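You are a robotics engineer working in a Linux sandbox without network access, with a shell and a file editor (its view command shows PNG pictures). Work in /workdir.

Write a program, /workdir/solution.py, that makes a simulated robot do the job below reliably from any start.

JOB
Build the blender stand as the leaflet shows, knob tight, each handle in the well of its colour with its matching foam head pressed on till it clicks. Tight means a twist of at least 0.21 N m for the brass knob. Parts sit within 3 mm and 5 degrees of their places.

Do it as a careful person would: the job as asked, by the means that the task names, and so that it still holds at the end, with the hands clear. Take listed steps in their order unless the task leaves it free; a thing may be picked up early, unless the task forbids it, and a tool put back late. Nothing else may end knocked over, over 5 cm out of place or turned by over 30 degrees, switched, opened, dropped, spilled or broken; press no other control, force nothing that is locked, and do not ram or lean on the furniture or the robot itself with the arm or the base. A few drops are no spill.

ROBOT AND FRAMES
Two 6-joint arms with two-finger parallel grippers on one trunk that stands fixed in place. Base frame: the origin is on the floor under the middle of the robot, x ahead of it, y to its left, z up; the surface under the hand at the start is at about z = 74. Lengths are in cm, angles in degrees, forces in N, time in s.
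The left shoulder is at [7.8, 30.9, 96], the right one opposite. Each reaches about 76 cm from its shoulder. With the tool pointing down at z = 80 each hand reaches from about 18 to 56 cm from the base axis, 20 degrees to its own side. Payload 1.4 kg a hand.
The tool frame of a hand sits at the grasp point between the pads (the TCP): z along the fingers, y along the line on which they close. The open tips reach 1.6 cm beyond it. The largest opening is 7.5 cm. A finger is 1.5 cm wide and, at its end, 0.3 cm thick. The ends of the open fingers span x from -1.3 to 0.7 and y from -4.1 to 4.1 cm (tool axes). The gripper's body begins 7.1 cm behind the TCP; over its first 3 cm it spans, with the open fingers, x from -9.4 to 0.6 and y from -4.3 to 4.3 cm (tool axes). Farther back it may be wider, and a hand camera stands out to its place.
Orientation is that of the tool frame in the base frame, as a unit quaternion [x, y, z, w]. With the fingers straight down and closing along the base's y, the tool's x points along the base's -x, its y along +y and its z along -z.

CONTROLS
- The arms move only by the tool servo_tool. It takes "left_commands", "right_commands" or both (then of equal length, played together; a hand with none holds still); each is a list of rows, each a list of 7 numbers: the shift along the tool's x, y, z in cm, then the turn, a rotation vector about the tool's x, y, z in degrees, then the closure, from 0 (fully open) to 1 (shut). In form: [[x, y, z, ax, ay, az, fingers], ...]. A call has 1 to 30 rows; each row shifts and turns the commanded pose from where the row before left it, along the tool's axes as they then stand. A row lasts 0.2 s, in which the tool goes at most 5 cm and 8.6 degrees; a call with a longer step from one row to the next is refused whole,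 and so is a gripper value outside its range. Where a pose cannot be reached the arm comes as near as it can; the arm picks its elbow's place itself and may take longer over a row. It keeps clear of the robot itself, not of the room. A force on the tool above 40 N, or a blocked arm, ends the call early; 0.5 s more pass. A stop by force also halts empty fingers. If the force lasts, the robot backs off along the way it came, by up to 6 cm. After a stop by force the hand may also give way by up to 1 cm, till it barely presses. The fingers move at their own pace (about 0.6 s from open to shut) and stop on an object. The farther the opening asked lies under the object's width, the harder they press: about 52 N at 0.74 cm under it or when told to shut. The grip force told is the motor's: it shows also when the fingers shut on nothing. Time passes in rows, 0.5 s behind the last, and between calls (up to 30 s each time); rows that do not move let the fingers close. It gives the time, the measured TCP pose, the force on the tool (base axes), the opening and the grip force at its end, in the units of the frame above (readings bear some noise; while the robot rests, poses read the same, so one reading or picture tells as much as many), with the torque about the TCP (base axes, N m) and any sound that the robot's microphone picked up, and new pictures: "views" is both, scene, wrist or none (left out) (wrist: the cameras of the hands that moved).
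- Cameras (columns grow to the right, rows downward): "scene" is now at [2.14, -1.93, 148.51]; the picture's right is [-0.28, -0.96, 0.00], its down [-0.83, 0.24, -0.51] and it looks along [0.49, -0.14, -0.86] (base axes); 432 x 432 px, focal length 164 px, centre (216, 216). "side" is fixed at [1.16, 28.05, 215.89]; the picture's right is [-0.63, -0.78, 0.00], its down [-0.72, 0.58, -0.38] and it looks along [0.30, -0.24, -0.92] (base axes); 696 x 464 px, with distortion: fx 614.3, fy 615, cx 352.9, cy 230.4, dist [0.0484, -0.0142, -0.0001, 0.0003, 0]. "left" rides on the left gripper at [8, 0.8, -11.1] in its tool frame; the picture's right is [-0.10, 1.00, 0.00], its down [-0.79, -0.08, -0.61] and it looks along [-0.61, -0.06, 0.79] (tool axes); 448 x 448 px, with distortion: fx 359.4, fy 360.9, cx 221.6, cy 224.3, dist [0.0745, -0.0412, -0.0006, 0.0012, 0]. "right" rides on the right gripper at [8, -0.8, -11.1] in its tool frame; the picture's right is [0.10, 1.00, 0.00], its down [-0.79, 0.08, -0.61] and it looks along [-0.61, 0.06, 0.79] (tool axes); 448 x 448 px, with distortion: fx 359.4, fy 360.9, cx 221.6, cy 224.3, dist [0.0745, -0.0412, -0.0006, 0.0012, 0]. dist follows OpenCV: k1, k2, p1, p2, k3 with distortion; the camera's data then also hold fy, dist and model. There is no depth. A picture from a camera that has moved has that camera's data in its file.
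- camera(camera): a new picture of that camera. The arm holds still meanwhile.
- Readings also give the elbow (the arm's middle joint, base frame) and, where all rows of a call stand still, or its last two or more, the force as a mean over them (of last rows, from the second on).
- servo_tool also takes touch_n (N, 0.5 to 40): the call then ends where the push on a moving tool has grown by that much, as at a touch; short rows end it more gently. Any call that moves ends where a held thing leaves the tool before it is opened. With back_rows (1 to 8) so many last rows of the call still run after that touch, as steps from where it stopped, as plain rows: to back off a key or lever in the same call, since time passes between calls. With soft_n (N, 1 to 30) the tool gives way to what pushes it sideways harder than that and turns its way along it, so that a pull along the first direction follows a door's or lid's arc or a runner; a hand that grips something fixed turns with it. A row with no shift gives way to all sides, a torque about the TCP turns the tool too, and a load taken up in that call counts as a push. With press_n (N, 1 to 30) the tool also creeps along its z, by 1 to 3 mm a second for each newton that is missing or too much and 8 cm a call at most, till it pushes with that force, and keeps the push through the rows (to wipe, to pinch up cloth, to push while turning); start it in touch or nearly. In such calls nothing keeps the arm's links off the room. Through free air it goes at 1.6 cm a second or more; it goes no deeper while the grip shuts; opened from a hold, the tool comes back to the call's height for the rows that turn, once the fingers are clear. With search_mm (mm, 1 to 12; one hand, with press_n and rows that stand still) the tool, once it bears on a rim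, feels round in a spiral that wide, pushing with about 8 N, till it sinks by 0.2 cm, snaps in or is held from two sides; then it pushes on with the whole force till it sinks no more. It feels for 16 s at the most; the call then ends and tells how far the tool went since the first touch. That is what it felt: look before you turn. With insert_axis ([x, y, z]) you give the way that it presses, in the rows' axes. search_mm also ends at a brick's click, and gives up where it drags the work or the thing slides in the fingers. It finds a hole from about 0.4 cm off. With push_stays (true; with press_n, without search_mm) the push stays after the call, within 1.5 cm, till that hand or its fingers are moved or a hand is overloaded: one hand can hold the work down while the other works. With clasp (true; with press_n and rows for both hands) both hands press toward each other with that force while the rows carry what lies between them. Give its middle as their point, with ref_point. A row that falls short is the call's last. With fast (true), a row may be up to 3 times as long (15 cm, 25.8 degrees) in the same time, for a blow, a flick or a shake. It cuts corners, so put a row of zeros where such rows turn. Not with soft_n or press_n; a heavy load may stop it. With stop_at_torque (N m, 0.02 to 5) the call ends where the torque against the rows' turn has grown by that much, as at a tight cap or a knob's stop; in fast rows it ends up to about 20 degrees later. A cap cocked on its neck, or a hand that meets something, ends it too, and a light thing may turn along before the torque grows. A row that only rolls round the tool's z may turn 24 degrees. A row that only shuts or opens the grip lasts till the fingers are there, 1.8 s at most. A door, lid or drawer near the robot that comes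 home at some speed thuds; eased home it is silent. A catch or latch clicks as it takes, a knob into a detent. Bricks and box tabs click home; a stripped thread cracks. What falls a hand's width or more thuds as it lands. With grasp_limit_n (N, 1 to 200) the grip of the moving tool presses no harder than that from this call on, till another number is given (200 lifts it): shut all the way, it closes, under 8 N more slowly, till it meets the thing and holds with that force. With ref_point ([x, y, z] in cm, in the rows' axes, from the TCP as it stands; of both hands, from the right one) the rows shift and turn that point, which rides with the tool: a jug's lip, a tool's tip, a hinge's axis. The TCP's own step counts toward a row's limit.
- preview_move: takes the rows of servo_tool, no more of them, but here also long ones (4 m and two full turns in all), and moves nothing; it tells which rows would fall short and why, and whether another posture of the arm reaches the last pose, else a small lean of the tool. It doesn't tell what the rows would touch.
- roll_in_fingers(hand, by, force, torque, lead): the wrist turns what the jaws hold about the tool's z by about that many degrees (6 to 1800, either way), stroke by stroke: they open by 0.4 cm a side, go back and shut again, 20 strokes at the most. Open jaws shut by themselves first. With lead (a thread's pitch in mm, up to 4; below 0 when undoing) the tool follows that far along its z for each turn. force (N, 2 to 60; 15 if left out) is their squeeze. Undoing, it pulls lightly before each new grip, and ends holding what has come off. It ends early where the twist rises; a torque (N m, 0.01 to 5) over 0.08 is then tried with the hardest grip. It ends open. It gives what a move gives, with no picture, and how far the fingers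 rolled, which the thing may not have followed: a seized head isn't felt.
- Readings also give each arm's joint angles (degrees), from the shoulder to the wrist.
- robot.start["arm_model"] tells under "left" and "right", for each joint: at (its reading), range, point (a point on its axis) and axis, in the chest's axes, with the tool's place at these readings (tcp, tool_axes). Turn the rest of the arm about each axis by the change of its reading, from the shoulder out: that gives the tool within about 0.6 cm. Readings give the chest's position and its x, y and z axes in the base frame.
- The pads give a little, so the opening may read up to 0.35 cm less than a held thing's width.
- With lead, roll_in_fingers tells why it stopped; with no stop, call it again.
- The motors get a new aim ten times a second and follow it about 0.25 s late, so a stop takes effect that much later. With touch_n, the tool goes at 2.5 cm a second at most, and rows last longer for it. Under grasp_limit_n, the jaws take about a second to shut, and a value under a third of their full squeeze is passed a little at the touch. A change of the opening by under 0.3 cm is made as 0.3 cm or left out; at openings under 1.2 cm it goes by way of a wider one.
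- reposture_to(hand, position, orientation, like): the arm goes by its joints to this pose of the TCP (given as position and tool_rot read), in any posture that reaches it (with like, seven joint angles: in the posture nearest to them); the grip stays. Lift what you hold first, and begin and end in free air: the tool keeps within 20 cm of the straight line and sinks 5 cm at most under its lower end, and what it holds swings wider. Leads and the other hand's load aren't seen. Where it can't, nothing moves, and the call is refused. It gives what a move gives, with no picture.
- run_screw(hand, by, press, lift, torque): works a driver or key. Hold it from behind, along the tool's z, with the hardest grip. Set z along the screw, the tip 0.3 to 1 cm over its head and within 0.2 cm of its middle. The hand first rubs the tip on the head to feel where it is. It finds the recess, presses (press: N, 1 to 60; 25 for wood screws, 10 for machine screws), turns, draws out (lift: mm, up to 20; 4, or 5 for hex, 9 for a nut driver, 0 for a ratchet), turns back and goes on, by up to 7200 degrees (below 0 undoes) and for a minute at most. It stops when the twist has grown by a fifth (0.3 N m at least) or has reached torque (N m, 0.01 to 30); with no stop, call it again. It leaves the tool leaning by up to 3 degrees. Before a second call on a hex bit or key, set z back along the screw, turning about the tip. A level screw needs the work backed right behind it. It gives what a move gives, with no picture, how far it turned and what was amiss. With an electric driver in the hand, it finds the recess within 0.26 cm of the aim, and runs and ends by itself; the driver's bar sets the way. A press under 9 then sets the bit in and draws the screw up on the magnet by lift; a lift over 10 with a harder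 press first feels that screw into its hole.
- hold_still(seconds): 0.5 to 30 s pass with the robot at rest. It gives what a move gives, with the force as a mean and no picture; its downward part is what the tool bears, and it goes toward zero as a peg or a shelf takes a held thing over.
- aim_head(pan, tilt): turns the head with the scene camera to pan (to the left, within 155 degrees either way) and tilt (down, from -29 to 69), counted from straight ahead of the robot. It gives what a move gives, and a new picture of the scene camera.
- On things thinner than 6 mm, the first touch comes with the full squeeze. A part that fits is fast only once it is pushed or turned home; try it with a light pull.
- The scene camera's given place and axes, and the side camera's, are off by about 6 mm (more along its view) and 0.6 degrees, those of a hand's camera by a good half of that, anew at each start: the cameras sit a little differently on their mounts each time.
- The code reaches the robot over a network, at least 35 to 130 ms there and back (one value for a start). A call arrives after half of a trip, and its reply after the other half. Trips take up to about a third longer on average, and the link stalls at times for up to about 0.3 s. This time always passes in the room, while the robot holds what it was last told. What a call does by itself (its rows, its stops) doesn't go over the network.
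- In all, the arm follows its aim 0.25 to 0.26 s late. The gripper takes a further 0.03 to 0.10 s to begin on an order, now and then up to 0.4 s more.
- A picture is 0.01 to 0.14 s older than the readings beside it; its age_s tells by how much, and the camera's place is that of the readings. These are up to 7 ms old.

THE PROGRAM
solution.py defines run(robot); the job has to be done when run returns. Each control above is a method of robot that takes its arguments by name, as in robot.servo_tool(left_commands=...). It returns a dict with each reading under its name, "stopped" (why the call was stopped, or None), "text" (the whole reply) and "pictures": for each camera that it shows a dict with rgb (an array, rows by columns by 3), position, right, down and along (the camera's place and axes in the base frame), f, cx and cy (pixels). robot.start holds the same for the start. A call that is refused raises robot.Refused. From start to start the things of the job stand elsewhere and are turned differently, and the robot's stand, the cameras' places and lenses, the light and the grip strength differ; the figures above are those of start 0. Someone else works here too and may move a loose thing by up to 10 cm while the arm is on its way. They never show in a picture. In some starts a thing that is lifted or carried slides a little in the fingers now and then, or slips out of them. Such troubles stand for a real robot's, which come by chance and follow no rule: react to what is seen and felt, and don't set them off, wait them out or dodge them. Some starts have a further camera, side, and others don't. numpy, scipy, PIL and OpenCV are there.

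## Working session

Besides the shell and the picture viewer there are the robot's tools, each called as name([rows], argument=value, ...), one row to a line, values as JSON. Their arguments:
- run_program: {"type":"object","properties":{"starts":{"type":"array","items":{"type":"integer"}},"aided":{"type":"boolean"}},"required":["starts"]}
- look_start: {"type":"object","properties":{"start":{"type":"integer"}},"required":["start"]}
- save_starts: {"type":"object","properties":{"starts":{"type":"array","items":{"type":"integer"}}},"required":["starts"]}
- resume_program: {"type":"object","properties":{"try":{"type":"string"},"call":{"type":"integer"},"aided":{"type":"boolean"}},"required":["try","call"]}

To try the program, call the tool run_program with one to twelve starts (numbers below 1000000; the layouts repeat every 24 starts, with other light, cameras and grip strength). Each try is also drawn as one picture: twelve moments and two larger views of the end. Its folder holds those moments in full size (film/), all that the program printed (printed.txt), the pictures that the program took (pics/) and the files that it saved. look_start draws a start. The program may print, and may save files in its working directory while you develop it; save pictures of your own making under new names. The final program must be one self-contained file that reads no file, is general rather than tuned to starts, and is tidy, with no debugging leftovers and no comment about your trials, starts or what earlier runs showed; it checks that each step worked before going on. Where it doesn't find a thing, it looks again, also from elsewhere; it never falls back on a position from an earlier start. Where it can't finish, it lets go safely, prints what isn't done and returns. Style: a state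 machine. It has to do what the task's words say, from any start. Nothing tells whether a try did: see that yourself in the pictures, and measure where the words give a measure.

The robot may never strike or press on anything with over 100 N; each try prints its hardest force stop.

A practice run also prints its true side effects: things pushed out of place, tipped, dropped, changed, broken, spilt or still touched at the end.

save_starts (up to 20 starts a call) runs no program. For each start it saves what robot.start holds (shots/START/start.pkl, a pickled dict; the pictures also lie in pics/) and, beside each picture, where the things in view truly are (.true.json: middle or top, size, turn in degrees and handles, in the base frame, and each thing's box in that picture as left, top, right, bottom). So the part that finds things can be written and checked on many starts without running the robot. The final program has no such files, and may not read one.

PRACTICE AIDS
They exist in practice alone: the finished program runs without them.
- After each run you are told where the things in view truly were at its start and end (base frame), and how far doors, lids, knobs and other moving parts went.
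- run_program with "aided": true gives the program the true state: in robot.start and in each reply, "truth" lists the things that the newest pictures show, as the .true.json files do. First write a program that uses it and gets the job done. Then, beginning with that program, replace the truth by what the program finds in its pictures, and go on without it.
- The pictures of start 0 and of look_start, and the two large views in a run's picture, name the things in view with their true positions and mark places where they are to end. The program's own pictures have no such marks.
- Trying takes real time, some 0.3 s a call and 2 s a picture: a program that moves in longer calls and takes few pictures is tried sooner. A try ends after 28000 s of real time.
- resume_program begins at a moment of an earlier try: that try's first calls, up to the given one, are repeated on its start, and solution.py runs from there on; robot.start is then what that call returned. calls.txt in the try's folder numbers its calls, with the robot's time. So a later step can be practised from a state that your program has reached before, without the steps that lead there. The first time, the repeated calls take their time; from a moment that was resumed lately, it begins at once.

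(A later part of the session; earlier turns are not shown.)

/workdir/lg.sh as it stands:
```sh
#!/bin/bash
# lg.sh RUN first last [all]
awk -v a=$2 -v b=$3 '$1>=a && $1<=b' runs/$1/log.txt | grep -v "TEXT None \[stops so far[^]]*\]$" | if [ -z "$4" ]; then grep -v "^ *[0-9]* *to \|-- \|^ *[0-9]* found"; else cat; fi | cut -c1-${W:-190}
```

View /workdir/v/show.png

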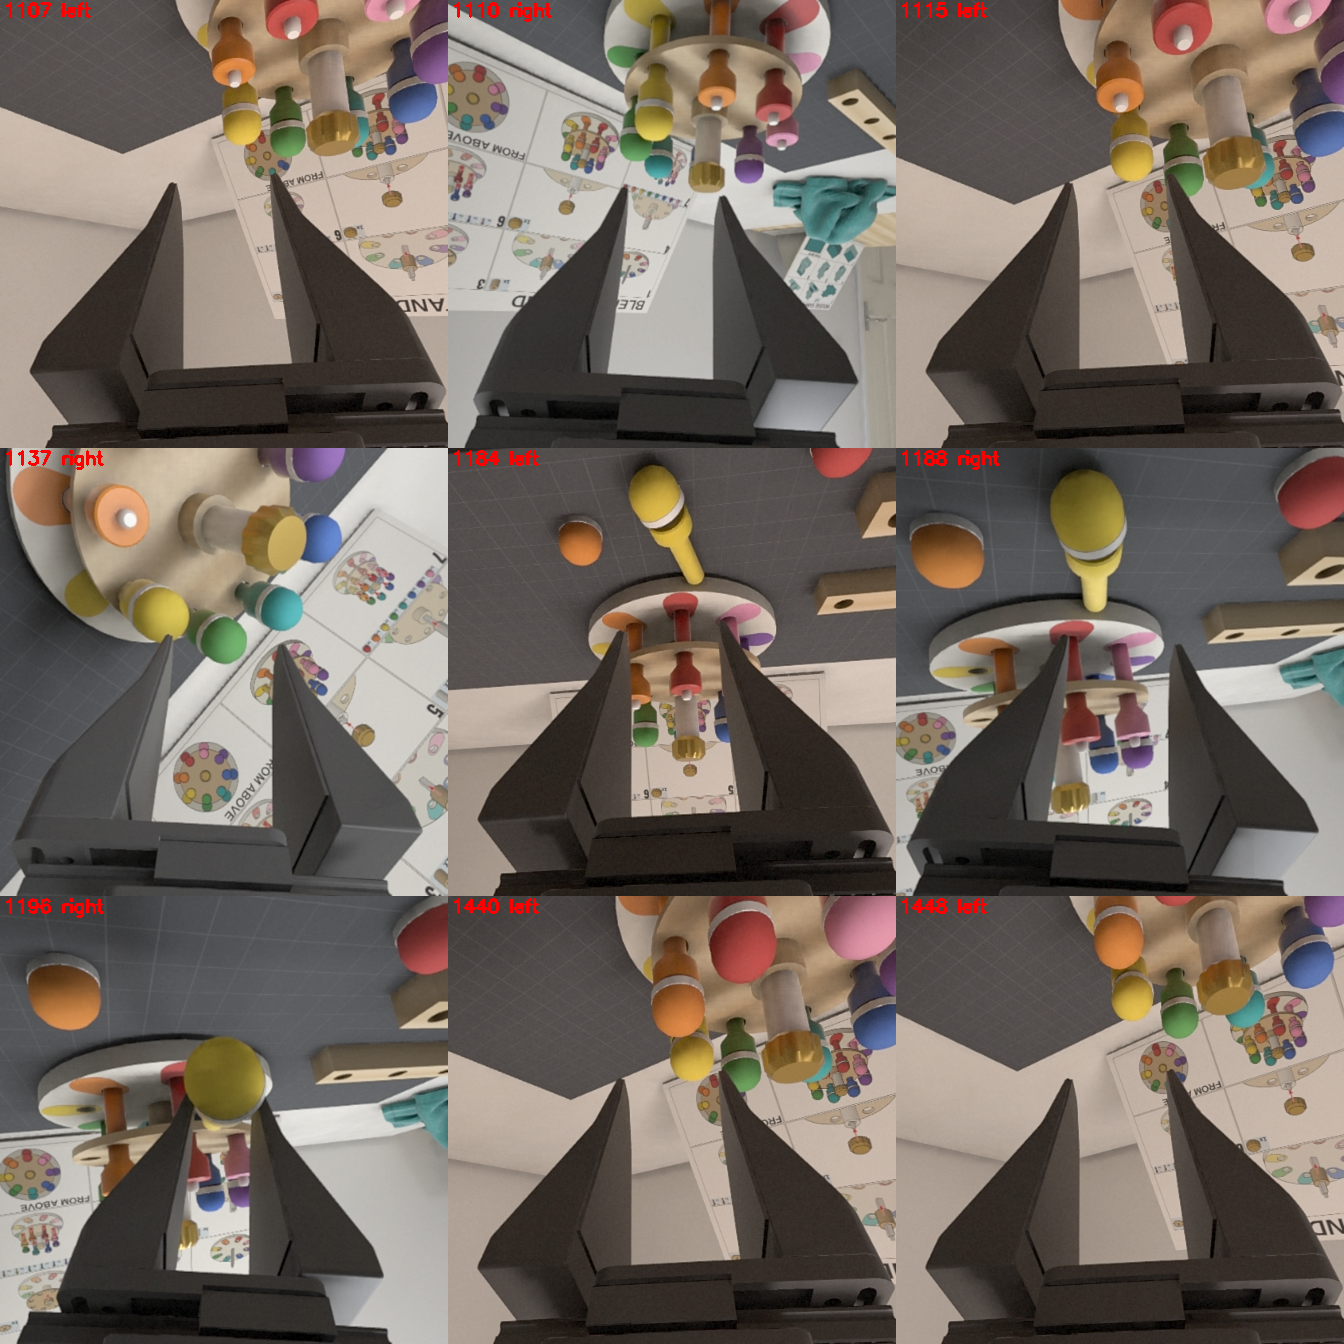

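```bash
cd /workdir && W=220 ./lg.sh 019_start62 0 58 | head -40; W=220 ./lg.sh 019_start62 155 520 | head -120
```

```text
  54 plate [51.94 -2.82 76.60] -1.21 16 [[-0.63 0.47 -0.12 -3.29 0.04 -1.26] [-2.47 0.26 0.25 -0.69 -3.02 -0.23]]
  54 shut in []
 159 check disc [0.05 -0.01 0.09] slope 0.12 yaw -0.30 share 0.95 174 sz 0.01 [0.10 0.10]
 164 inspect sleeve [65.20 1.36 74.99] slope 89.97 yaw -77.41 share 0.89 66 like 0.89 [81.64 89.97 12.21] [1.63 1.78 0.75]
 164   bore [-0.09 0.15]
 170 seek 0.80 [65.04 1.49 75.13] 84.14
 174 inspect sleeve [65.20 1.43 75.05] slope 89.75 yaw -76.35 share 0.90 66 like 0.84 [89.75 89.84 14.99 88.36 89.77] [1.75 1.74 0.84 1.72 1.74]
 174   bore [-0.09 0.04]
 174 seek 0.65 [69.81 -10.82 75.15] 66.56
 179 inspect sleeve [69.51 -15.44 75.23] slope 81.32 yaw 8.54 share 0.42 41 like 0.63 [65.85 88.20 8.98 50.27 81.32] [0.66 0.54 0.53 1.04 1.05]
 179   bore []
 209 seek 0.64 [65.50 1.20 74.83] 63.50
 214 inspect sleeve [65.32 1.43 74.96] slope 89.35 yaw -74.03 share 0.88 66 like 0.87 [47.88 79.71 6.19 60.82 89.35] [0.58 1.56 0.55 1.38 1.75]
 214   bore [-0.05 0.13]
 214 seek 0.57 [70.16 4.30 74.91] 65.88
 218 inspect sleeve [69.87 3.82 75.32] slope 73.96 yaw 9.29 share 0.48 20 like 0.51 [73.96 66.81 29.92 52.21 80.15] [0.99 0.77 0.67 0.93 0.94]
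 218   bore [-0.00 -0.09]
 218 seek 0.45 [26.47 14.24 74.83] 45.35
 222 inspect sleeve [28.23 14.66 74.83] slope 66.08 yaw 2.98 share 0.25 26 like 0.21 [66.83 66.08 32.73 33.64 86.72] [0.26 0.46 0.23 0.26 0.17]
 222   bore []
 222 seek 0.44 [69.80 13.69 75.16] 67.09
 226 inspect sleeve [69.77 14.36 75.36] slope 89.49 yaw -2.01 share 0.51 37 like 0.61 [64.12 89.49 29.73 71.56 87.03] [0.95 1.12 0.64 0.91 1.09]
 226   bore []
 226 pick left cost 4.09 angles [-13.62 68.07 58.19 9.03 -5.75 -65.78] tilt 45.00
 229 hover [-0.24 0.38 0.25] share 0.57 29
 235   rake -0.30 miss [-0.05 -0.09 -0.16] F [-1.55 0.04 2.46]
 236   rake 0 miss [-0.03 0.03 -0.00] F [-6.03 1.22 3.09]
 237   rake 0.20 miss [-0.03 0.02 0.08] F [-1.30 -0.24 3.24]
 238   rake 0.40 miss [-0.05 0.02 0.05] F [-0.51 -0.19 3.06]
 239   rake 0.60 miss [-0.08 0.06 -0.19] F [-10.69 2.36 2.86]
 240   raked [-4.38 1.17 -0.19] F [9.50 -1.80 -3.70]
 246 inspect sleeve [63.92 15.70 75.79] slope 78.20 yaw 19.76 share 0.29 27 like 0.45 [84.10 78.20 0.02 47.06 82.68] [0.70 0.74 0.70 0.71 0.61]
 246   bore [-0.04]
 252 seek 0.79 [64.66 1.85 75.21] 88.61
 256 inspect sleeve [68.88 2.26 75.22] slope 88.47 yaw -84.17 share 0.93 64 like 0.82 [89.47 88.47 19.39 85.16 88.75] [1.69 1.74 0.91 1.55 1.73]
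 256   bore [-0.10 0.30]
 256 pick left cost 8.87 angles [-22.13 75.94 39.80 24.16 22.43 69.39] tilt 45.00
 259 hover [0.00 0.00 0.00] share 0.00 0
 266   rake -0.30 miss [0.01 0.04 0.03] F [0.08 0.03 3.22]
 267   rake 0 miss [-0.04 -0.01 -0.08] F [-9.58 3.01 2.54]
 268   rake 0.20 miss [0.02 -0.05 0.07] F [-2.49 0.79 3.12]
 269   rake 0.40 miss [-0.02 -0.02 0.02] F [-7.49 2.44 3.05]
 270   rake 0.60 miss [0.11 -0.07 0.22] F [-4.40 1.80 3.88]
 271   raked [-4.08 1.95 -0.15] F [10.70 -3.20 -2.80]
 277 inspect sleeve [65.30 6.79 76.03] slope 86.65 yaw -40.97 share 0.37 35 like 0.60 [76.84 80.19 8.75 84.96 86.65] [0.75 0.77 0.44 0.82 0.97]
 277   bore [-0.02]
 283 seek 0.81 [65.06 1.51 75.25] 87.71
 287 inspect sleeve [68.96 2.14 75.18] slope 89.09 yaw -86.22 share 0.92 66 like 0.82 [89.21 89.09 15.87 89.00 89.24] [1.71 1.74 0.90 1.73 1.74]
 287   bore [-0.32 0.31]
 287 pick left cost 9.70 angles [-22.21 76.67 38.49 24.74 22.43 69.38] tilt 45.00
 290 hover [0.00 0.00 0.00] share 0.00 0
 295   rake -0.30 miss [-0.02 -0.00 0.02] F [0.00 0.02 2.69]
 296   rake 0 miss [-0.05 0.02 -0.15] F [-4.71 1.63 2.73]
 297   rake 0.20 miss [-0.03 -0.01 -0.02] F [-2.21 0.44 2.68]
 298   rake 0.40 miss [0.06 -0.09 0.11] F [-7.21 2.52 3.95]
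 299   rake 0.60 miss [0.11 -0.18 0.27] F [-4.80 1.48 4.24]
 300   raked [-4.18 1.85 -0.26] F [10.70 -3.40 -3.40]
 306 inspect sleeve [64.10 3.19 75.13] slope 82.10 yaw -26.74 share 0.36 32 like 0.52 [83.59 83.26 10.70 82.30 82.10] [0.57 0.75 0.40 0.87 0.87]
 306   bore []
 312 seek 0.78 [65.22 1.94 74.95] 88.05
 316 inspect sleeve [69.18 2.57 74.97] slope 89.80 yaw -78.24 share 0.92 67 like 0.86 [89.80 89.73 12.79] [1.78 1.77 0.78]
 316   bore [-0.08 -0.08]
 316 seek 0.60 [66.29 3.71 74.95] 84.12
 320 inspect sleeve [65.30 1.68 74.99] slope 89.43 yaw -74.09 share 0.86 76 like 0.79 [87.77 64.21 10.58 57.61 89.43] [0.92 1.00 0.63 1.17 1.66]
 320   bore [-0.03]
 349 seek 0.63 [65.33 1.30 74.90] 72.14
 354 inspect sleeve [65.35 1.72 74.93] slope 89.76 yaw -75.79 share 0.88 66 like 0.87 [68.23 89.76 9.88 82.93 89.36] [0.94 1.75 0.61 1.63 1.73]
 354   bore [0.04 -0.11]
 354 seek 0.56 [70.14 4.94 75.16] 66.32
 358 inspect sleeve [70.66 6.53 74.60] slope 51.56 yaw -20.26 share 0.47 23 like 0.54 [71.34 71.18 19.24 51.56 89.05] [0.76 0.63 0.58 1.01 0.79]
 358   bore [0.08]
 358 seek 0.50 [69.56 13.80 75.20] 72.95
 362 inspect sleeve [69.91 11.18 75.23] slope 89.06 yaw -0.15 share 0.52 41 like 0.64 [87.87 89.77 22.74 65.06 89.06] [1.08 1.06 0.59 0.98 1.16]
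 362   bore []
 362 pick left cost 4.00 angles [-12.89 68.19 58.21 8.89 -5.75 -65.78] tilt 45.00
 365 hover [-0.06 0.00 -0.06] share 0.46 31
 370   rake -0.30 miss [0.02 -0.03 0.06] F [-3.11 0.56 2.59]
 371   rake 0 miss [0.05 0.01 0.11] F [0.36 0.27 3.27]
 372   rake 0.20 miss [0.01 0.00 0.10] F [0.10 0.60 3.16]
 373   rake 0.40 miss [0.02 0.04 0.17] F [0.47 0.21 3.08]
 374   rake 0.60 miss [-0.02 0.06 -0.01] F [-7.37 1.41 2.40]
 375   raked [-4.30 1.24 -0.20] F [8.60 -1.80 -3.50]
 381 inspect sleeve [64.64 16.01 75.29] slope 33.10 yaw -1.62 share 0.28 29 like 0.49 [89.43 89.39 12.02 33.10 66.87] [0.68 0.61 0.61 0.77 0.71]
 381   bore [-0.46]
 387 seek 0.81 [64.97 2.02 75.28] 91.38
 391 inspect sleeve [68.97 2.54 75.15] slope 89.29 yaw -80.57 share 0.92 65 like 0.86 [89.29 89.49 18.87] [1.77 1.75 0.99]
 391   bore [-0.10 -0.07]
 391 seek 0.58 [64.22 7.33 74.94] 78.08
 395 inspect sleeve [65.63 4.92 75.60] slope 85.66 yaw 2.22 share 0.78 58 like 0.56 [89.62 85.66 0.00 35.08 85.66] [0.65 0.80 0.64 0.58 1.35]
 395   bore [-0.14]
 424 seek 0.63 [65.33 1.36 74.92] 68.16
 429 inspect sleeve [65.34 1.68 74.89] slope 88.86 yaw -70.64 share 0.86 65 like 0.83 [44.04 81.62 18.69 75.14 88.86] [0.52 1.60 0.51 1.02 1.69]
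 429   bore [-0.07 -0.00]
 429 seek 0.47 [27.04 -18.48 74.65] 41.15
 434 inspect sleeve [29.43 -17.88 74.21] slope 80.61 yaw -76.46 share 0.21 19 like 0.44 [63.10 82.51 8.92 61.53 80.61] [0.34 0.49 0.27 0.45 0.65]
 434   bore [0.01]
 434 seek 0.44 [69.62 12.15 75.13] 64.07
 439 inspect sleeve [70.65 12.27 74.57] slope 71.94 yaw -12.58 share 0.52 37 like 0.53 [71.23 71.94 25.66 71.22 65.99] [0.90 1.05 0.62 1.04 0.90]
 439   bore [-0.89]
 439 seek 0.40 [69.57 -10.44 75.15] 65.58
 444 inspect sleeve [69.23 -12.09 75.50] slope 62.78 yaw 20.13 share 0.47 44 like 0.60 [66.28 51.09 13.65 62.78 85.24] [0.42 0.32 0.58 1.06 0.75]
 444   bore []
 444 PRINT Trouble: the sleeve is nowhere to be seen.
 451 seek 0.78 [64.95 1.98 75.10] 90.06
 455 inspect sleeve [68.97 2.55 75.10] slope 89.12 yaw -81.90 share 0.92 66 like 0.85 [89.79 89.12 9.42] [1.77 1.77 0.78]
 455   bore [-0.03 -0.14]
 455 seek 0.58 [64.11 7.49 75.06] 83.27
 459 inspect sleeve [66.45 9.01 74.93] slope 88.67 yaw -2.81 share 0.69 44 like 0.52 [82.43 82.36 5.51 39.65 88.67] [0.70 0.83 0.64 0.84 1.21]
 459   bore []
 459 PRINT Trouble: no way to take the sleeve.
 463 inspect sleeve [65.92 4.75 75.15] slope 89.29 yaw -1.25 share 0.66 39 like 0.63 [88.59 89.29 0.01 55.17 89.76] [1.28 1.29 0.80 1.01 0.96]
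 463   bore [-0.09]
 469 seek 0.77 [65.10 2.21 75.21] 91.91
 473 inspect sleeve [69.17 2.63 75.03] slope 89.04 yaw -84.61 share 0.91 67 like 0.84 [89.04 89.07 13.23 89.07 89.59] [1.75 1.75 0.76 1.75 1.74]
 473   bore [0.06 -0.05]
 473 seek 0.59 [69.40 10.57 76.06] 106.76
 477 inspect sleeve [70.56 14.92 74.70] slope 72.03 yaw -23.51 share 0.52 48 like 0.49 [68.35 72.03 3.03 52.21 50.80] [0.82 1.01 0.64 0.94 0.90]
 477   bore []
 506 seek 0.64 [65.37 1.40 74.93] 71.61
 511 inspect sleeve [65.30 1.71 74.94] slope 89.56 yaw -74.66 share 0.86 65 like 0.85 [34.43 80.27 11.18 72.02 89.56] [0.42 1.64 0.47 0.94 1.71]
 511   bore [-0.12 -0.00]
 511 seek 0.58 [69.91 4.20 75.16] 66.99
```

```bash
cd /workdir && W=200 ./lg.sh 019_start64 50 115; W=200 ./lg.sh 019_start64 1340 1410
```

```text
  54 plate [60.76 8.75 76.59] 0.46 17 [[-0.01 0.31 -0.07 1.23 -1.98 1.41] [0.58 0.43 -0.31 -0.27 -0.21 2.06]]
  54 shut in [orange head]
  58 inspect orange head [73.56 -3.25 74.82] slope 0.00 yaw 0.00 share 0.89 107 like 0.93 [0.00 0.00 0.00] [1.83 1.82 1.82]
  58 pick right cost 8.93 angles [20.07 79.84 46.55 -6.12 7.33 79.26] tilt 60.00
  61 hover [-0.05 0.58 0.20] share 0.90 76
  66   rake -0.30 miss [0.01 -0.03 -0.09] F [-11.65 -4.62 4.57]
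  67   rake 0 miss [0.06 0.04 0.07] F [-4.07 -2.06 2.83]
  68   rake 0.20 miss [0.04 0.04 0.17] F [-5.75 -2.68 4.24]
  69   rake 0.40 miss [0.04 0.04 0.18] F [-9.39 -3.81 4.41]
  70   rake 0.60 miss [0.13 0.09 0.31] F [-11.49 -4.60 5.36]
  71   raked [-4.22 -1.64 -0.26] F [9.20 3.80 -4.30]
  77 inspect orange head [73.71 -2.99 74.86] slope 4.71 yaw 0.77 share 0.89 102 like 0.90 [11.54 24.31 5.86 4.71 98.44 129.02 174.84] [0.07 0.95 0.18 1.79 0.41 0.48 0.71]
  77 pick right cost 8.94 angles [22.90 81.38 41.00 -2.08 -7.63 -64.44] tilt 60.00
  80 hover [0.01 -0.28 0.15] share 0.90 79
  85   rake -0.30 miss [0.03 0.02 -0.06] F [-13.02 -5.48 3.95]
  86   rake 0 miss [0.01 0.07 0.18] F [-0.61 -0.22 3.41]
  87   rake 0.20 miss [0.08 0.02 0.13] F [-9.06 -3.82 4.25]
  88   rake 0.40 miss [0.14 0.11 0.32] F [-12.69 -5.23 5.09]
  89   rake 0.60 miss [0.20 0.09 0.47] F [-7.12 -2.60 4.43]
  90   raked [-4.25 -1.63 -0.39] F [10.80 3.70 -4.90]
  96 inspect orange head [73.55 -3.33 74.81] slope 0.00 yaw 0.00 share 0.92 107 like 0.94 [0.00 52.80 0.00 0.00 85.98 164.51 173.50] [0.09 1.33 0.16 1.86 0.54 0.59 0.66]
  96 pick right cost 8.89 angles [23.08 79.72 46.83 -6.28 -7.32 -79.26] tilt 60.00
  99 hover [0.12 -0.01 0.30] share 0.88 71
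 104   rake -0.30 miss [0.04 0.08 0.09] F [-0.38 0.11 3.13]
 105   rake 0 miss [0.12 0.06 0.05] F [-6.79 -2.51 4.09]
 106   rake 0.20 miss [0.07 -0.00 0.00] F [-12.13 -4.42 4.61]
 107   rake 0.40 miss [0.09 -0.03 0.12] F [-9.53 -3.38 4.65]
 108   rake 0.60 miss [0.15 -0.03 0.28] F [-11.87 -4.61 5.15]
 109   raked [-4.30 -1.71 -0.40] F [8.80 3.40 -5.20]
 115 inspect orange head [73.43 -3.36 74.82] slope 0.00 yaw -0.00 share 0.91 105 like 0.94 [18.67 0.00 0.00] [0.11 1.85 0.16]
 115 pick right cost 8.74 angles [20.02 79.25 47.81 -6.79 7.32 79.25] tilt 60.00
1341 check orange handle [0.08 -0.05 -0.13] slope 1.32 yaw -4.91 share 0.97 39 sz 0.07 [0.10]
1346 inspect orange head [73.03 -3.39 74.82] slope 0.00 yaw 0.00 share 0.91 105 like 0.94 [4.77 0.00 0.00] [0.06 1.85 0.23]
1346 pick right cost 8.77 angles [19.75 80.57 40.48 0.85 -18.85 -56.37] tilt 60.00
1349 hover [0.18 0.08 0.14] share 0.89 78
1355   rake -0.30 miss [-0.01 0.02 0.02] F [-7.34 -2.30 2.84]
1356   rake 0 miss [0.05 0.10 0.11] F [-12.85 -4.23 4.73]
1357   rake 0.20 miss [0.09 0.15 0.29] F [-13.08 -4.36 4.96]
1358   rake 0.40 miss [0.22 0.18 0.42] F [-10.68 -3.58 4.90]
1359   rake 0.60 miss [0.31 0.12 0.60] F [-5.30 -1.82 4.57]
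1360   raked [-4.42 -1.74 -0.20] F [10.20 5.20 -4.90]
1365 check orange handle [0.13 -0.09 -0.16] slope 1.66 yaw -5.02 share 0.98 40 sz 0.07 [0.10]
1370 inspect orange head [71.83 -2.98 74.82] slope 0.00 yaw 0.00 share 0.89 104 like 0.94 [4.94 0.00 0.00] [0.29 1.82 1.83]
1370 pick right cost 6.96 angles [19.23 77.50 47.37 -4.83 -2.68 43.45] tilt 60.00
1373 hover [-0.13 0.52 0.04] share 0.85 77
1378   rake -0.30 miss [0.03 0.02 0.13] F [-7.79 -3.23 3.57]
1379   rake 0 miss [0.15 0.10 0.27] F [-7.14 -3.19 4.07]
1380   rake 0.20 miss [0.22 0.12 0.42] F [-6.30 -2.79 4.14]
1381   rake 0.40 miss [0.30 0.15 0.56] F [-11.15 -4.11 5.37]
1382   rake 0.60 miss [0.40 0.15 0.70] F [-11.04 -4.12 5.94]
1383   raked [-4.40 -1.72 -0.19] F [8.20 4.00 -4.70]
1388 check orange handle [0.19 -0.11 -0.18] slope 2.06 yaw -4.98 share 0.97 39 sz 0.07 [0.10]
1393 inspect orange head [71.77 -2.97 74.81] slope 0.00 yaw 0.00 share 0.87 99 like 0.94 [6.07 40.78 0.00 0.00 93.97 141.85 164.11] [0.07 0.52 0.10 1.81 0.35 0.44 0.74]
1393 pick right cost 6.85 angles [19.25 77.32 47.77 -5.05 -2.68 43.45] tilt 60.00
1396 hover [-0.06 0.47 0.07] share 0.83 75
1401   rake -0.30 miss [0.02 0.04 0.04] F [-11.37 -4.50 3.89]
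1402   rake 0 miss [0.15 0.03 0.23] F [-9.73 -3.62 4.56]
1403   rake 0.20 miss [0.19 0.00 0.40] F [-8.78 -3.64 4.76]
1404   rake 0.40 miss [0.33 0.09 0.55] F [-6.91 -2.80 4.72]
1405   rake 0.60 miss [0.38 0.13 0.67] F [-5.35 -1.56 4.60]
1406   raked [-4.19 -1.78 -0.09] F [7.90 3.60 -5.10]
1409 PRINT Not done: orange head.
1409 cpu 326.99 sim 2780.20
```

```bash
cd /workdir && wc -l src/*.py && sed -n 1,420p src/k_job.py
```

```text
   195 src/a_geom.py
   134 src/b_view.py
   187 src/c_fit.py
    31 src/d_hand.py
   178 src/e_parts.py
   174 src/f_bench.py
   203 src/g_find.py
   127 src/g_measure.py
   280 src/h_arm.py
   278 src/i_plan.py
   146 src/j_scout.py
   251 src/j_seat.py
   310 src/k_job.py
  2494 total


# ---------------------------------------------------------------------------------------------- the job

PATIENCE = 8  # troubles and detours with one part before it is given up


class Job:
    """The state machine. Each state is a method that returns the next one."""

    def __init__(self, robot):
        self.robot, self.rig = robot, Rig(robot)
        self.bench = self.planner = self.scout = None
        self.part = self.choice = self.arm = self.fitter = None
        self.aside, self.shut_in = False, []  # whether the part is only to be set down elsewhere; others that are
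        self.troubles, self.handle_checks, self.reviews = Counter(), Counter(), 0

    def run(self):
        state = self.survey
        while state:
            log("--", state.__name__, self.part.name if self.part else "")  # dev
            try:
                state = state()
            except (Trouble, ArithmeticError, ValueError, LookupError, cv2.error) as trouble:
                print(f"Trouble: {trouble}.")
                if not isinstance(trouble, Trouble): log("CRASH", traceback.format_exc())  # dev
                self.troubles[self.part] += 1
                state = self.recover if self.troubles[self.part] < PATIENCE + 3 else self.finish

    # ------------------------------------------------------------------ finding things

    def survey(self):
        """Finds the plate, calibrates the arms on it and maps the table."""
        for arm in self.rig.arms:
            self.rig.follow(arm, [arm.kinematics.solve(parking(arm))[0]], rest=0)
        for pan, tilt in ((0, 55), (-20, 45), (20, 45), (0, 65)):
            rough, score = spot_plate(View(self.robot.aim_head(pan=pan, tilt=tilt)["pictures"]["scene"]), (25, -35), (75, 35))
            if score > 3:
                break
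        else:
            raise Trouble("the base plate is nowhere to be seen")
        bench = self.bench = Bench(rough)
        self.planner = Planner(self.rig, bench)
        self.scout = Scout(self.rig, bench, self.planner)
        shots = self.scout.sweep(SURVEY + ROUND_THE_PLATE)
        sightings = [(shot, *seen) for shot in shots for seen in [sight_plate(shot, rough)] if seen]
        bench.frame = bench.plate = calibrate(self.rig.arms, sightings, rough)
        log("plate", self.bench.plate[:3, 3], heading(self.bench.plate[:3, 0]), len(sightings), [a.offsets for a in self.rig.arms])  # dev
        take_stock(bench, [view_of(shot) for shot in shots])
        self.shut_in = [part for part in bench.parts.values() if self.planner.shut_in(part)]
        log("shut in", [part.name for part in self.shut_in])  # dev
        return self.choose

    def choose(self):
        """The next part of the leaflet's first open step: far seats first, and what gave trouble last."""
        todo = [part for part in self.bench.parts.values() if not part.seated]
        if not todo:
            return self.review
        self.shut_in = [part for part in self.shut_in if self.troubles[part] < 5]
        part = min(self.shut_in or todo, key=lambda p: (p.step, self.troubles[p] // 3, -self.bench.seat(p)[0, 3]))
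        self.part, self.aside, self.fitter = part, bool(self.shut_in), None
        if self.part.name in SKIP: self.part.seated = True; return self.choose  # dev
        if self.part.kind == STOP: return None  # dev
        return self.locate if self.troubles[part] < PATIENCE else self.finish

    def locate(self):
        """Takes a close look at the part. After trouble with a head, its handle is looked at first."""
        part = self.part
        if part.kind == "head" and self.troubles[part] > self.handle_checks[part]:
            self.handle_checks[part], handle = self.troubles[part], self.bench.parts[part.mates[0]]
            if handle.seated and not part.fast and not self.scout.witness(handle):
                handle.seated = False
                return self.choose
        found = None if part.pose is None else self.scout.inspect(part, part.pose)
        if found is None:
            part.lose()
            found = self.scout.hunt(part, part.last_seen)
        if found is None:
            self.troubles[part] += 1
            raise Trouble(f"the {part.name} is nowhere to be seen")
        part.pose, part.keyed = found, not part.square or slope_of(found) < 25
        self.bench.allow_for(part)
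        return self.plan

    def plan(self):
        """Chooses the arm and the grip. With none, what is in the way is moved first, or the part is drawn nearer."""
        self.choice = self.planner.pick(self.part, self.aside)
        blocker = None if self.choice else self.planner.blocker(self.part)
        if blocker:
            self.troubles[self.part] += 1
            self.part, self.aside = blocker, True
            return self.locate
        self.choice = self.choice or self.planner.rake(self.part)
        if self.choice is None:
            raise Trouble(f"no way to take the {self.part.name}")
        return self.approach

    # ------------------------------------------------------------------ taking a part

    def approach(self):
        part, choice = self.part, self.choice
        arm, part.pose = choice.arm, choice.pose
        self.arm = arm
        log("pick", arm.hand, "cost", choice.cost, "angles", arm.kinematics.solve(choice.pose @ choice.grip)[0], "tilt", angle_between((choice.pose @ choice.grip)[:3, 2], -Z))  # dev
        self.scout.park(self.rig.other(arm))
        self.rig.grip(arm, choice.opening, rows=0)
        self.scout.go(arm, shifted(part.pose @ choice.grip, PICK_RISE * Z))
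        views = self.rig.look(arm)
        found = refit(sights_of(self.bench, views, part), part.known_shape, part.pose, pose(part.middle),
                      [0.4, 0.4, 0.3, 1.5, 1.5, 1.5])
        log("hover", found.pose[:3, 3] - part.pose[:3, 3], "share", found.share, found.count)  # dev
        show("hover", views, part.shape, found.pose)  # dev
        if found.share > 0.45 and found.count >= 15:
            part.pose = found.pose
        elif not hidden(self.bench.hiders((part.name, "post")), apply(part.pose, part.grip * Z), views[0].eye[None], 0.5)[0]:
            raise Trouble(f"the {part.name} isn't where it was")
        return self.descend

    def descend(self):
        part, arm, rig, tool = self.part, self.arm, self.rig, self.part.pose @ self.choice.grip
        rig.straight(arm, shifted(tool, 2.8 * Z))
        rig.settle(arm, shifted(tool, 2.8 * Z))
        for rise in (2, 1.2, 0.6):
            rig.steer(arm, shifted(tool, rise * Z))
            if arm.force[2] > 9:
                rig.straight(arm, shifted(arm.tool, 3 * Z))
                raise Trouble(f"the hand met something on its way to the {part.name}")
        return self.grasp if self.choice.opening else self.draw_nearer

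    def draw_nearer(self):
        """Presses lightly on the part with the shut fingertips and pulls it toward the shoulder."""
        part, arm, rig = self.part, self.arm, self.rig
        pull, unloaded = -RAKE * arm.outward(part.middle), arm.force[2]
        for depth in (-0.3, 0, 0.2, 0.4, 0.6):
            tool = shifted(part.pose @ self.choice.grip, -depth * Z)
            rig.steer(arm, tool, learn=0.3 * (depth < 0))
            log("  rake", depth, "miss", arm.tool[:3, 3] - tool[:3, 3], "F", arm.force)  # dev
            if arm.force[2] > unloaded + 4.5:
                break
        part.pose = shifted(part.pose, pull)
        self.troubles[part] += 1
        rig.follow(arm, arm.line(tool, shifted(tool, pull))[0], 0.4, rest=1)
        log("  raked", arm.tool[:3, 3] - tool[:3, 3], "F", arm.force)  # dev
        rig.straight(arm, shifted(tool, pull + PICK_RISE * Z))
        rig.grip(arm, part.width + PICK_ROOM)
        return self.choose

    def grasp(self):
        part, arm, rig = self.part, self.arm, self.rig
        place, tool = part.pose, part.pose @ self.choice.grip
        rig.steer(arm, tool)
        before = arm.tool  # dev
        rig.grip(arm, 0)
        log("grasp: miss", step_to(before, tool), "gap", arm.gap, "of", part.width, "force", arm.force, "moved", step_to(before, arm.tool), "sag", arm.sag)  # dev
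        if not part.fills(arm.gap):
            raise Trouble(f"the fingers missed the {part.name}")
        arm.load = Load(part, inverse(arm.tool) @ place)
        part.lose()
        if self.bench.over_seat(part, place):
            seat = self.bench.seat(part)
            spin = heading(place[:3, 0]) - heading(seat[:3, 0])
            self.fitter = Fitter(self.scout, arm, seat @ pose(rotation=about(Z, spin - wrap(spin, 90) * part.square)))
            return self.align
        rig.straight(arm, shifted(arm.tool, PICK_RISE * Z))
        return self.heft

    def heft(self):
        """Sees how the part lies in the fingers."""
        views = self.rig.look(self.arm)
        was = self.arm.tool @ self.arm.load.pose  # dev
        found = measure_held(self.bench, self.arm, views, [0.15, 0.15, 0.15, 2, 3, 2])
        log("held", step_to(was, found.pose), "share", found.share, found.count, "gap", self.arm.gap)  # dev
        show("held", views, self.part.shape, found.pose)  # dev
        return self.carry

    def carry(self):
        part, arm = self.part, self.arm
        place, to_seat = self.planner.put(arm, self.aside)
        fitter = Fitter(self.scout, arm, place)
        log("put", to_seat, place[:3, 3], "slope", slope_of(place), "angles", arm.kinematics.solve(fitter.tool_for(0))[0], "tilt", angle_between(fitter.tool_for(0)[:3, 2], -Z))  # dev
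        self.scout.park(self.rig.other(arm))
        self.scout.go(arm, fitter.tool_for(part.entry + 2 if to_seat else 4), pace=2.0)
        self.fitter = fitter
        return self.align if to_seat else self.set_down

    def set_down(self):
        """Puts the part on the mat, to take it anew."""
        self.fitter.touch_down()
        self.part.pose = self.arm.tool @ self.arm.load.pose
        self.let_go(PICK_RISE)
        self.troubles[self.part] += 1
        self.shut_in = [part for part in self.shut_in if part is not self.part]
        return self.choose

    # ------------------------------------------------------------------ putting it in

    def align(self):
        part, fitter = self.part, self.fitter
        fitter.call_observer()
        for rise in (1.4, 0.5):
            if fitter.rise() > part.entry + rise:
                fitter.lower(part.entry + rise, 0.3, 12)
            fitter.sight()
        return {"knob": self.screw_on, "head": self.press_on}.get(part.kind, self.insert)

    def insert(self):
        if self.part.square:
            self.fitter.slide_on()
        else:
            self.fitter.sink()
        return self.release

    def screw_on(self):
        fitter = self.fitter
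        fitter.enter(self.part.entry, 0.35, 5)
        fitter.aside = pose()
        self.scout.park(self.rig.other(self.arm))
        Turner(self.rig, self.planner, self.arm, fitter.tool_for(fitter.rise() - 0.1)).tighten()
        return self.release

    def press_on(self):
        self.fitter.press_on()
        return self.release

    def let_go(self, rise):
        arm = self.arm
        self.rig.grip(arm, self.part.width + RELEASE_ROOM)
        arm.load = None
        self.rig.straight(arm, shifted(arm.tool, rise * Z))

    def release(self):
        part = self.part
        top = STUD_TOP - part.seat[2] if part.square else part.height
        rise, part.pose = self.fitter.rise(), self.fitter.place
        self.let_go(max(top + 1.8 - part.grip - rise, 2))
        return self.check

    def check(self):
        part = self.part
        views, slack = self.scout.anchored(self.rig.look(*self.rig.arms), apply(part.pose, part.grip * Z))
        part.seated = confirm(self.bench, views, slack, part) or self.scout.witness(part)
        if not part.seated:
            raise Trouble(f"the {part.name} isn't in its place")
        return self.choose

    # ------------------------------------------------------------------ troubles and the end

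    def recover(self):
        """Goes on with a part that is still in the hand, or sets it down for a new grip; else starts that part anew."""
        part, arm, fitter = self.part, self.arm, self.fitter
        if part is None:
            return self.survey
        if arm is None or arm.load is None:
            return self.open_up
        self.fitter = None
        if not part.fills(arm.gap):
            arm.load, part.last_seen = None, apply(arm.tool, PAD)
            return self.open_up
        if part.fast:
            part.pose = arm.tool @ arm.load.pose
            self.let_go(3)
            return self.check if part.kind == "head" else self.choose
        self.rig.straight(arm, shifted(arm.tool, max(part.entry + 2 - fitter.rise() if fitter else 0, 1) * Z))
        self.aside = self.aside or self.troubles[part] % 2 == 0 or self.troubles[part] >= PATIENCE
        return self.carry if self.aside else self.heft

    def open_up(self):
        if self.arm is not None and self.arm.closure == 1:
            self.rig.grip(self.arm, self.part.width + RELEASE_ROOM)
        return self.choose

    def review(self):
        """Looks the finished stand over from both sides. The heads vouch for what lies under them."""
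        self.reviews += 1
        views, middle = [], self.bench.plate[:3, 3] + 7 * Z
        for arm in self.rig.arms:
            self.scout.park(self.rig.other(arm))
            for aside in (-35, 35):
                views.append(self.scout.look_at(arm, middle, 34, 62, facing(heading(middle - arm.kinematics.root) + aside, 15)))
        views, slack = self.scout.anchored(views, middle)
        for part in self.bench.parts.values():
            if part.kind == "head":
                part.seated = confirm(self.bench, views, slack, part) or self.scout.witness(part)
        done = all(part.seated for part in self.bench.parts.values())
        return self.finish if done or self.reviews > 2 else self.choose

    def finish(self):
        """Sets down what is still held, takes both hands clear and tells how things stand."""
        for arm, step in itertools.product(self.rig.arms, (self.unload, self.open, self.scout.park)) if self.scout else ():
            try:
                step(arm)
            except Trouble as trouble:
                print(f"Trouble: {trouble}.")
        undone = [part.name for part in (self.bench.parts if self.bench else all_parts()).values() if not part.seated]
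        print(f"Not done: {', '.join(undone)}." if undone else "The stand is built.")

    def unload(self, arm):
        if arm.load is not None and not arm.load.part.fast:
            held = arm.tool @ arm.load.pose
            height = held[2, 3] - arm.load.part.depth(held[:3, 2]) - self.bench.floor(held[:3, 3])
            Fitter(self.scout, arm, shifted(held, -height * Z)).touch_down()

    def open(self, arm):
        arm.load = None
        if arm.closure == 1:
            self.rig.grip(arm, arm.gap + RELEASE_ROOM)


def run(robot):
    Job(robot).run()
```

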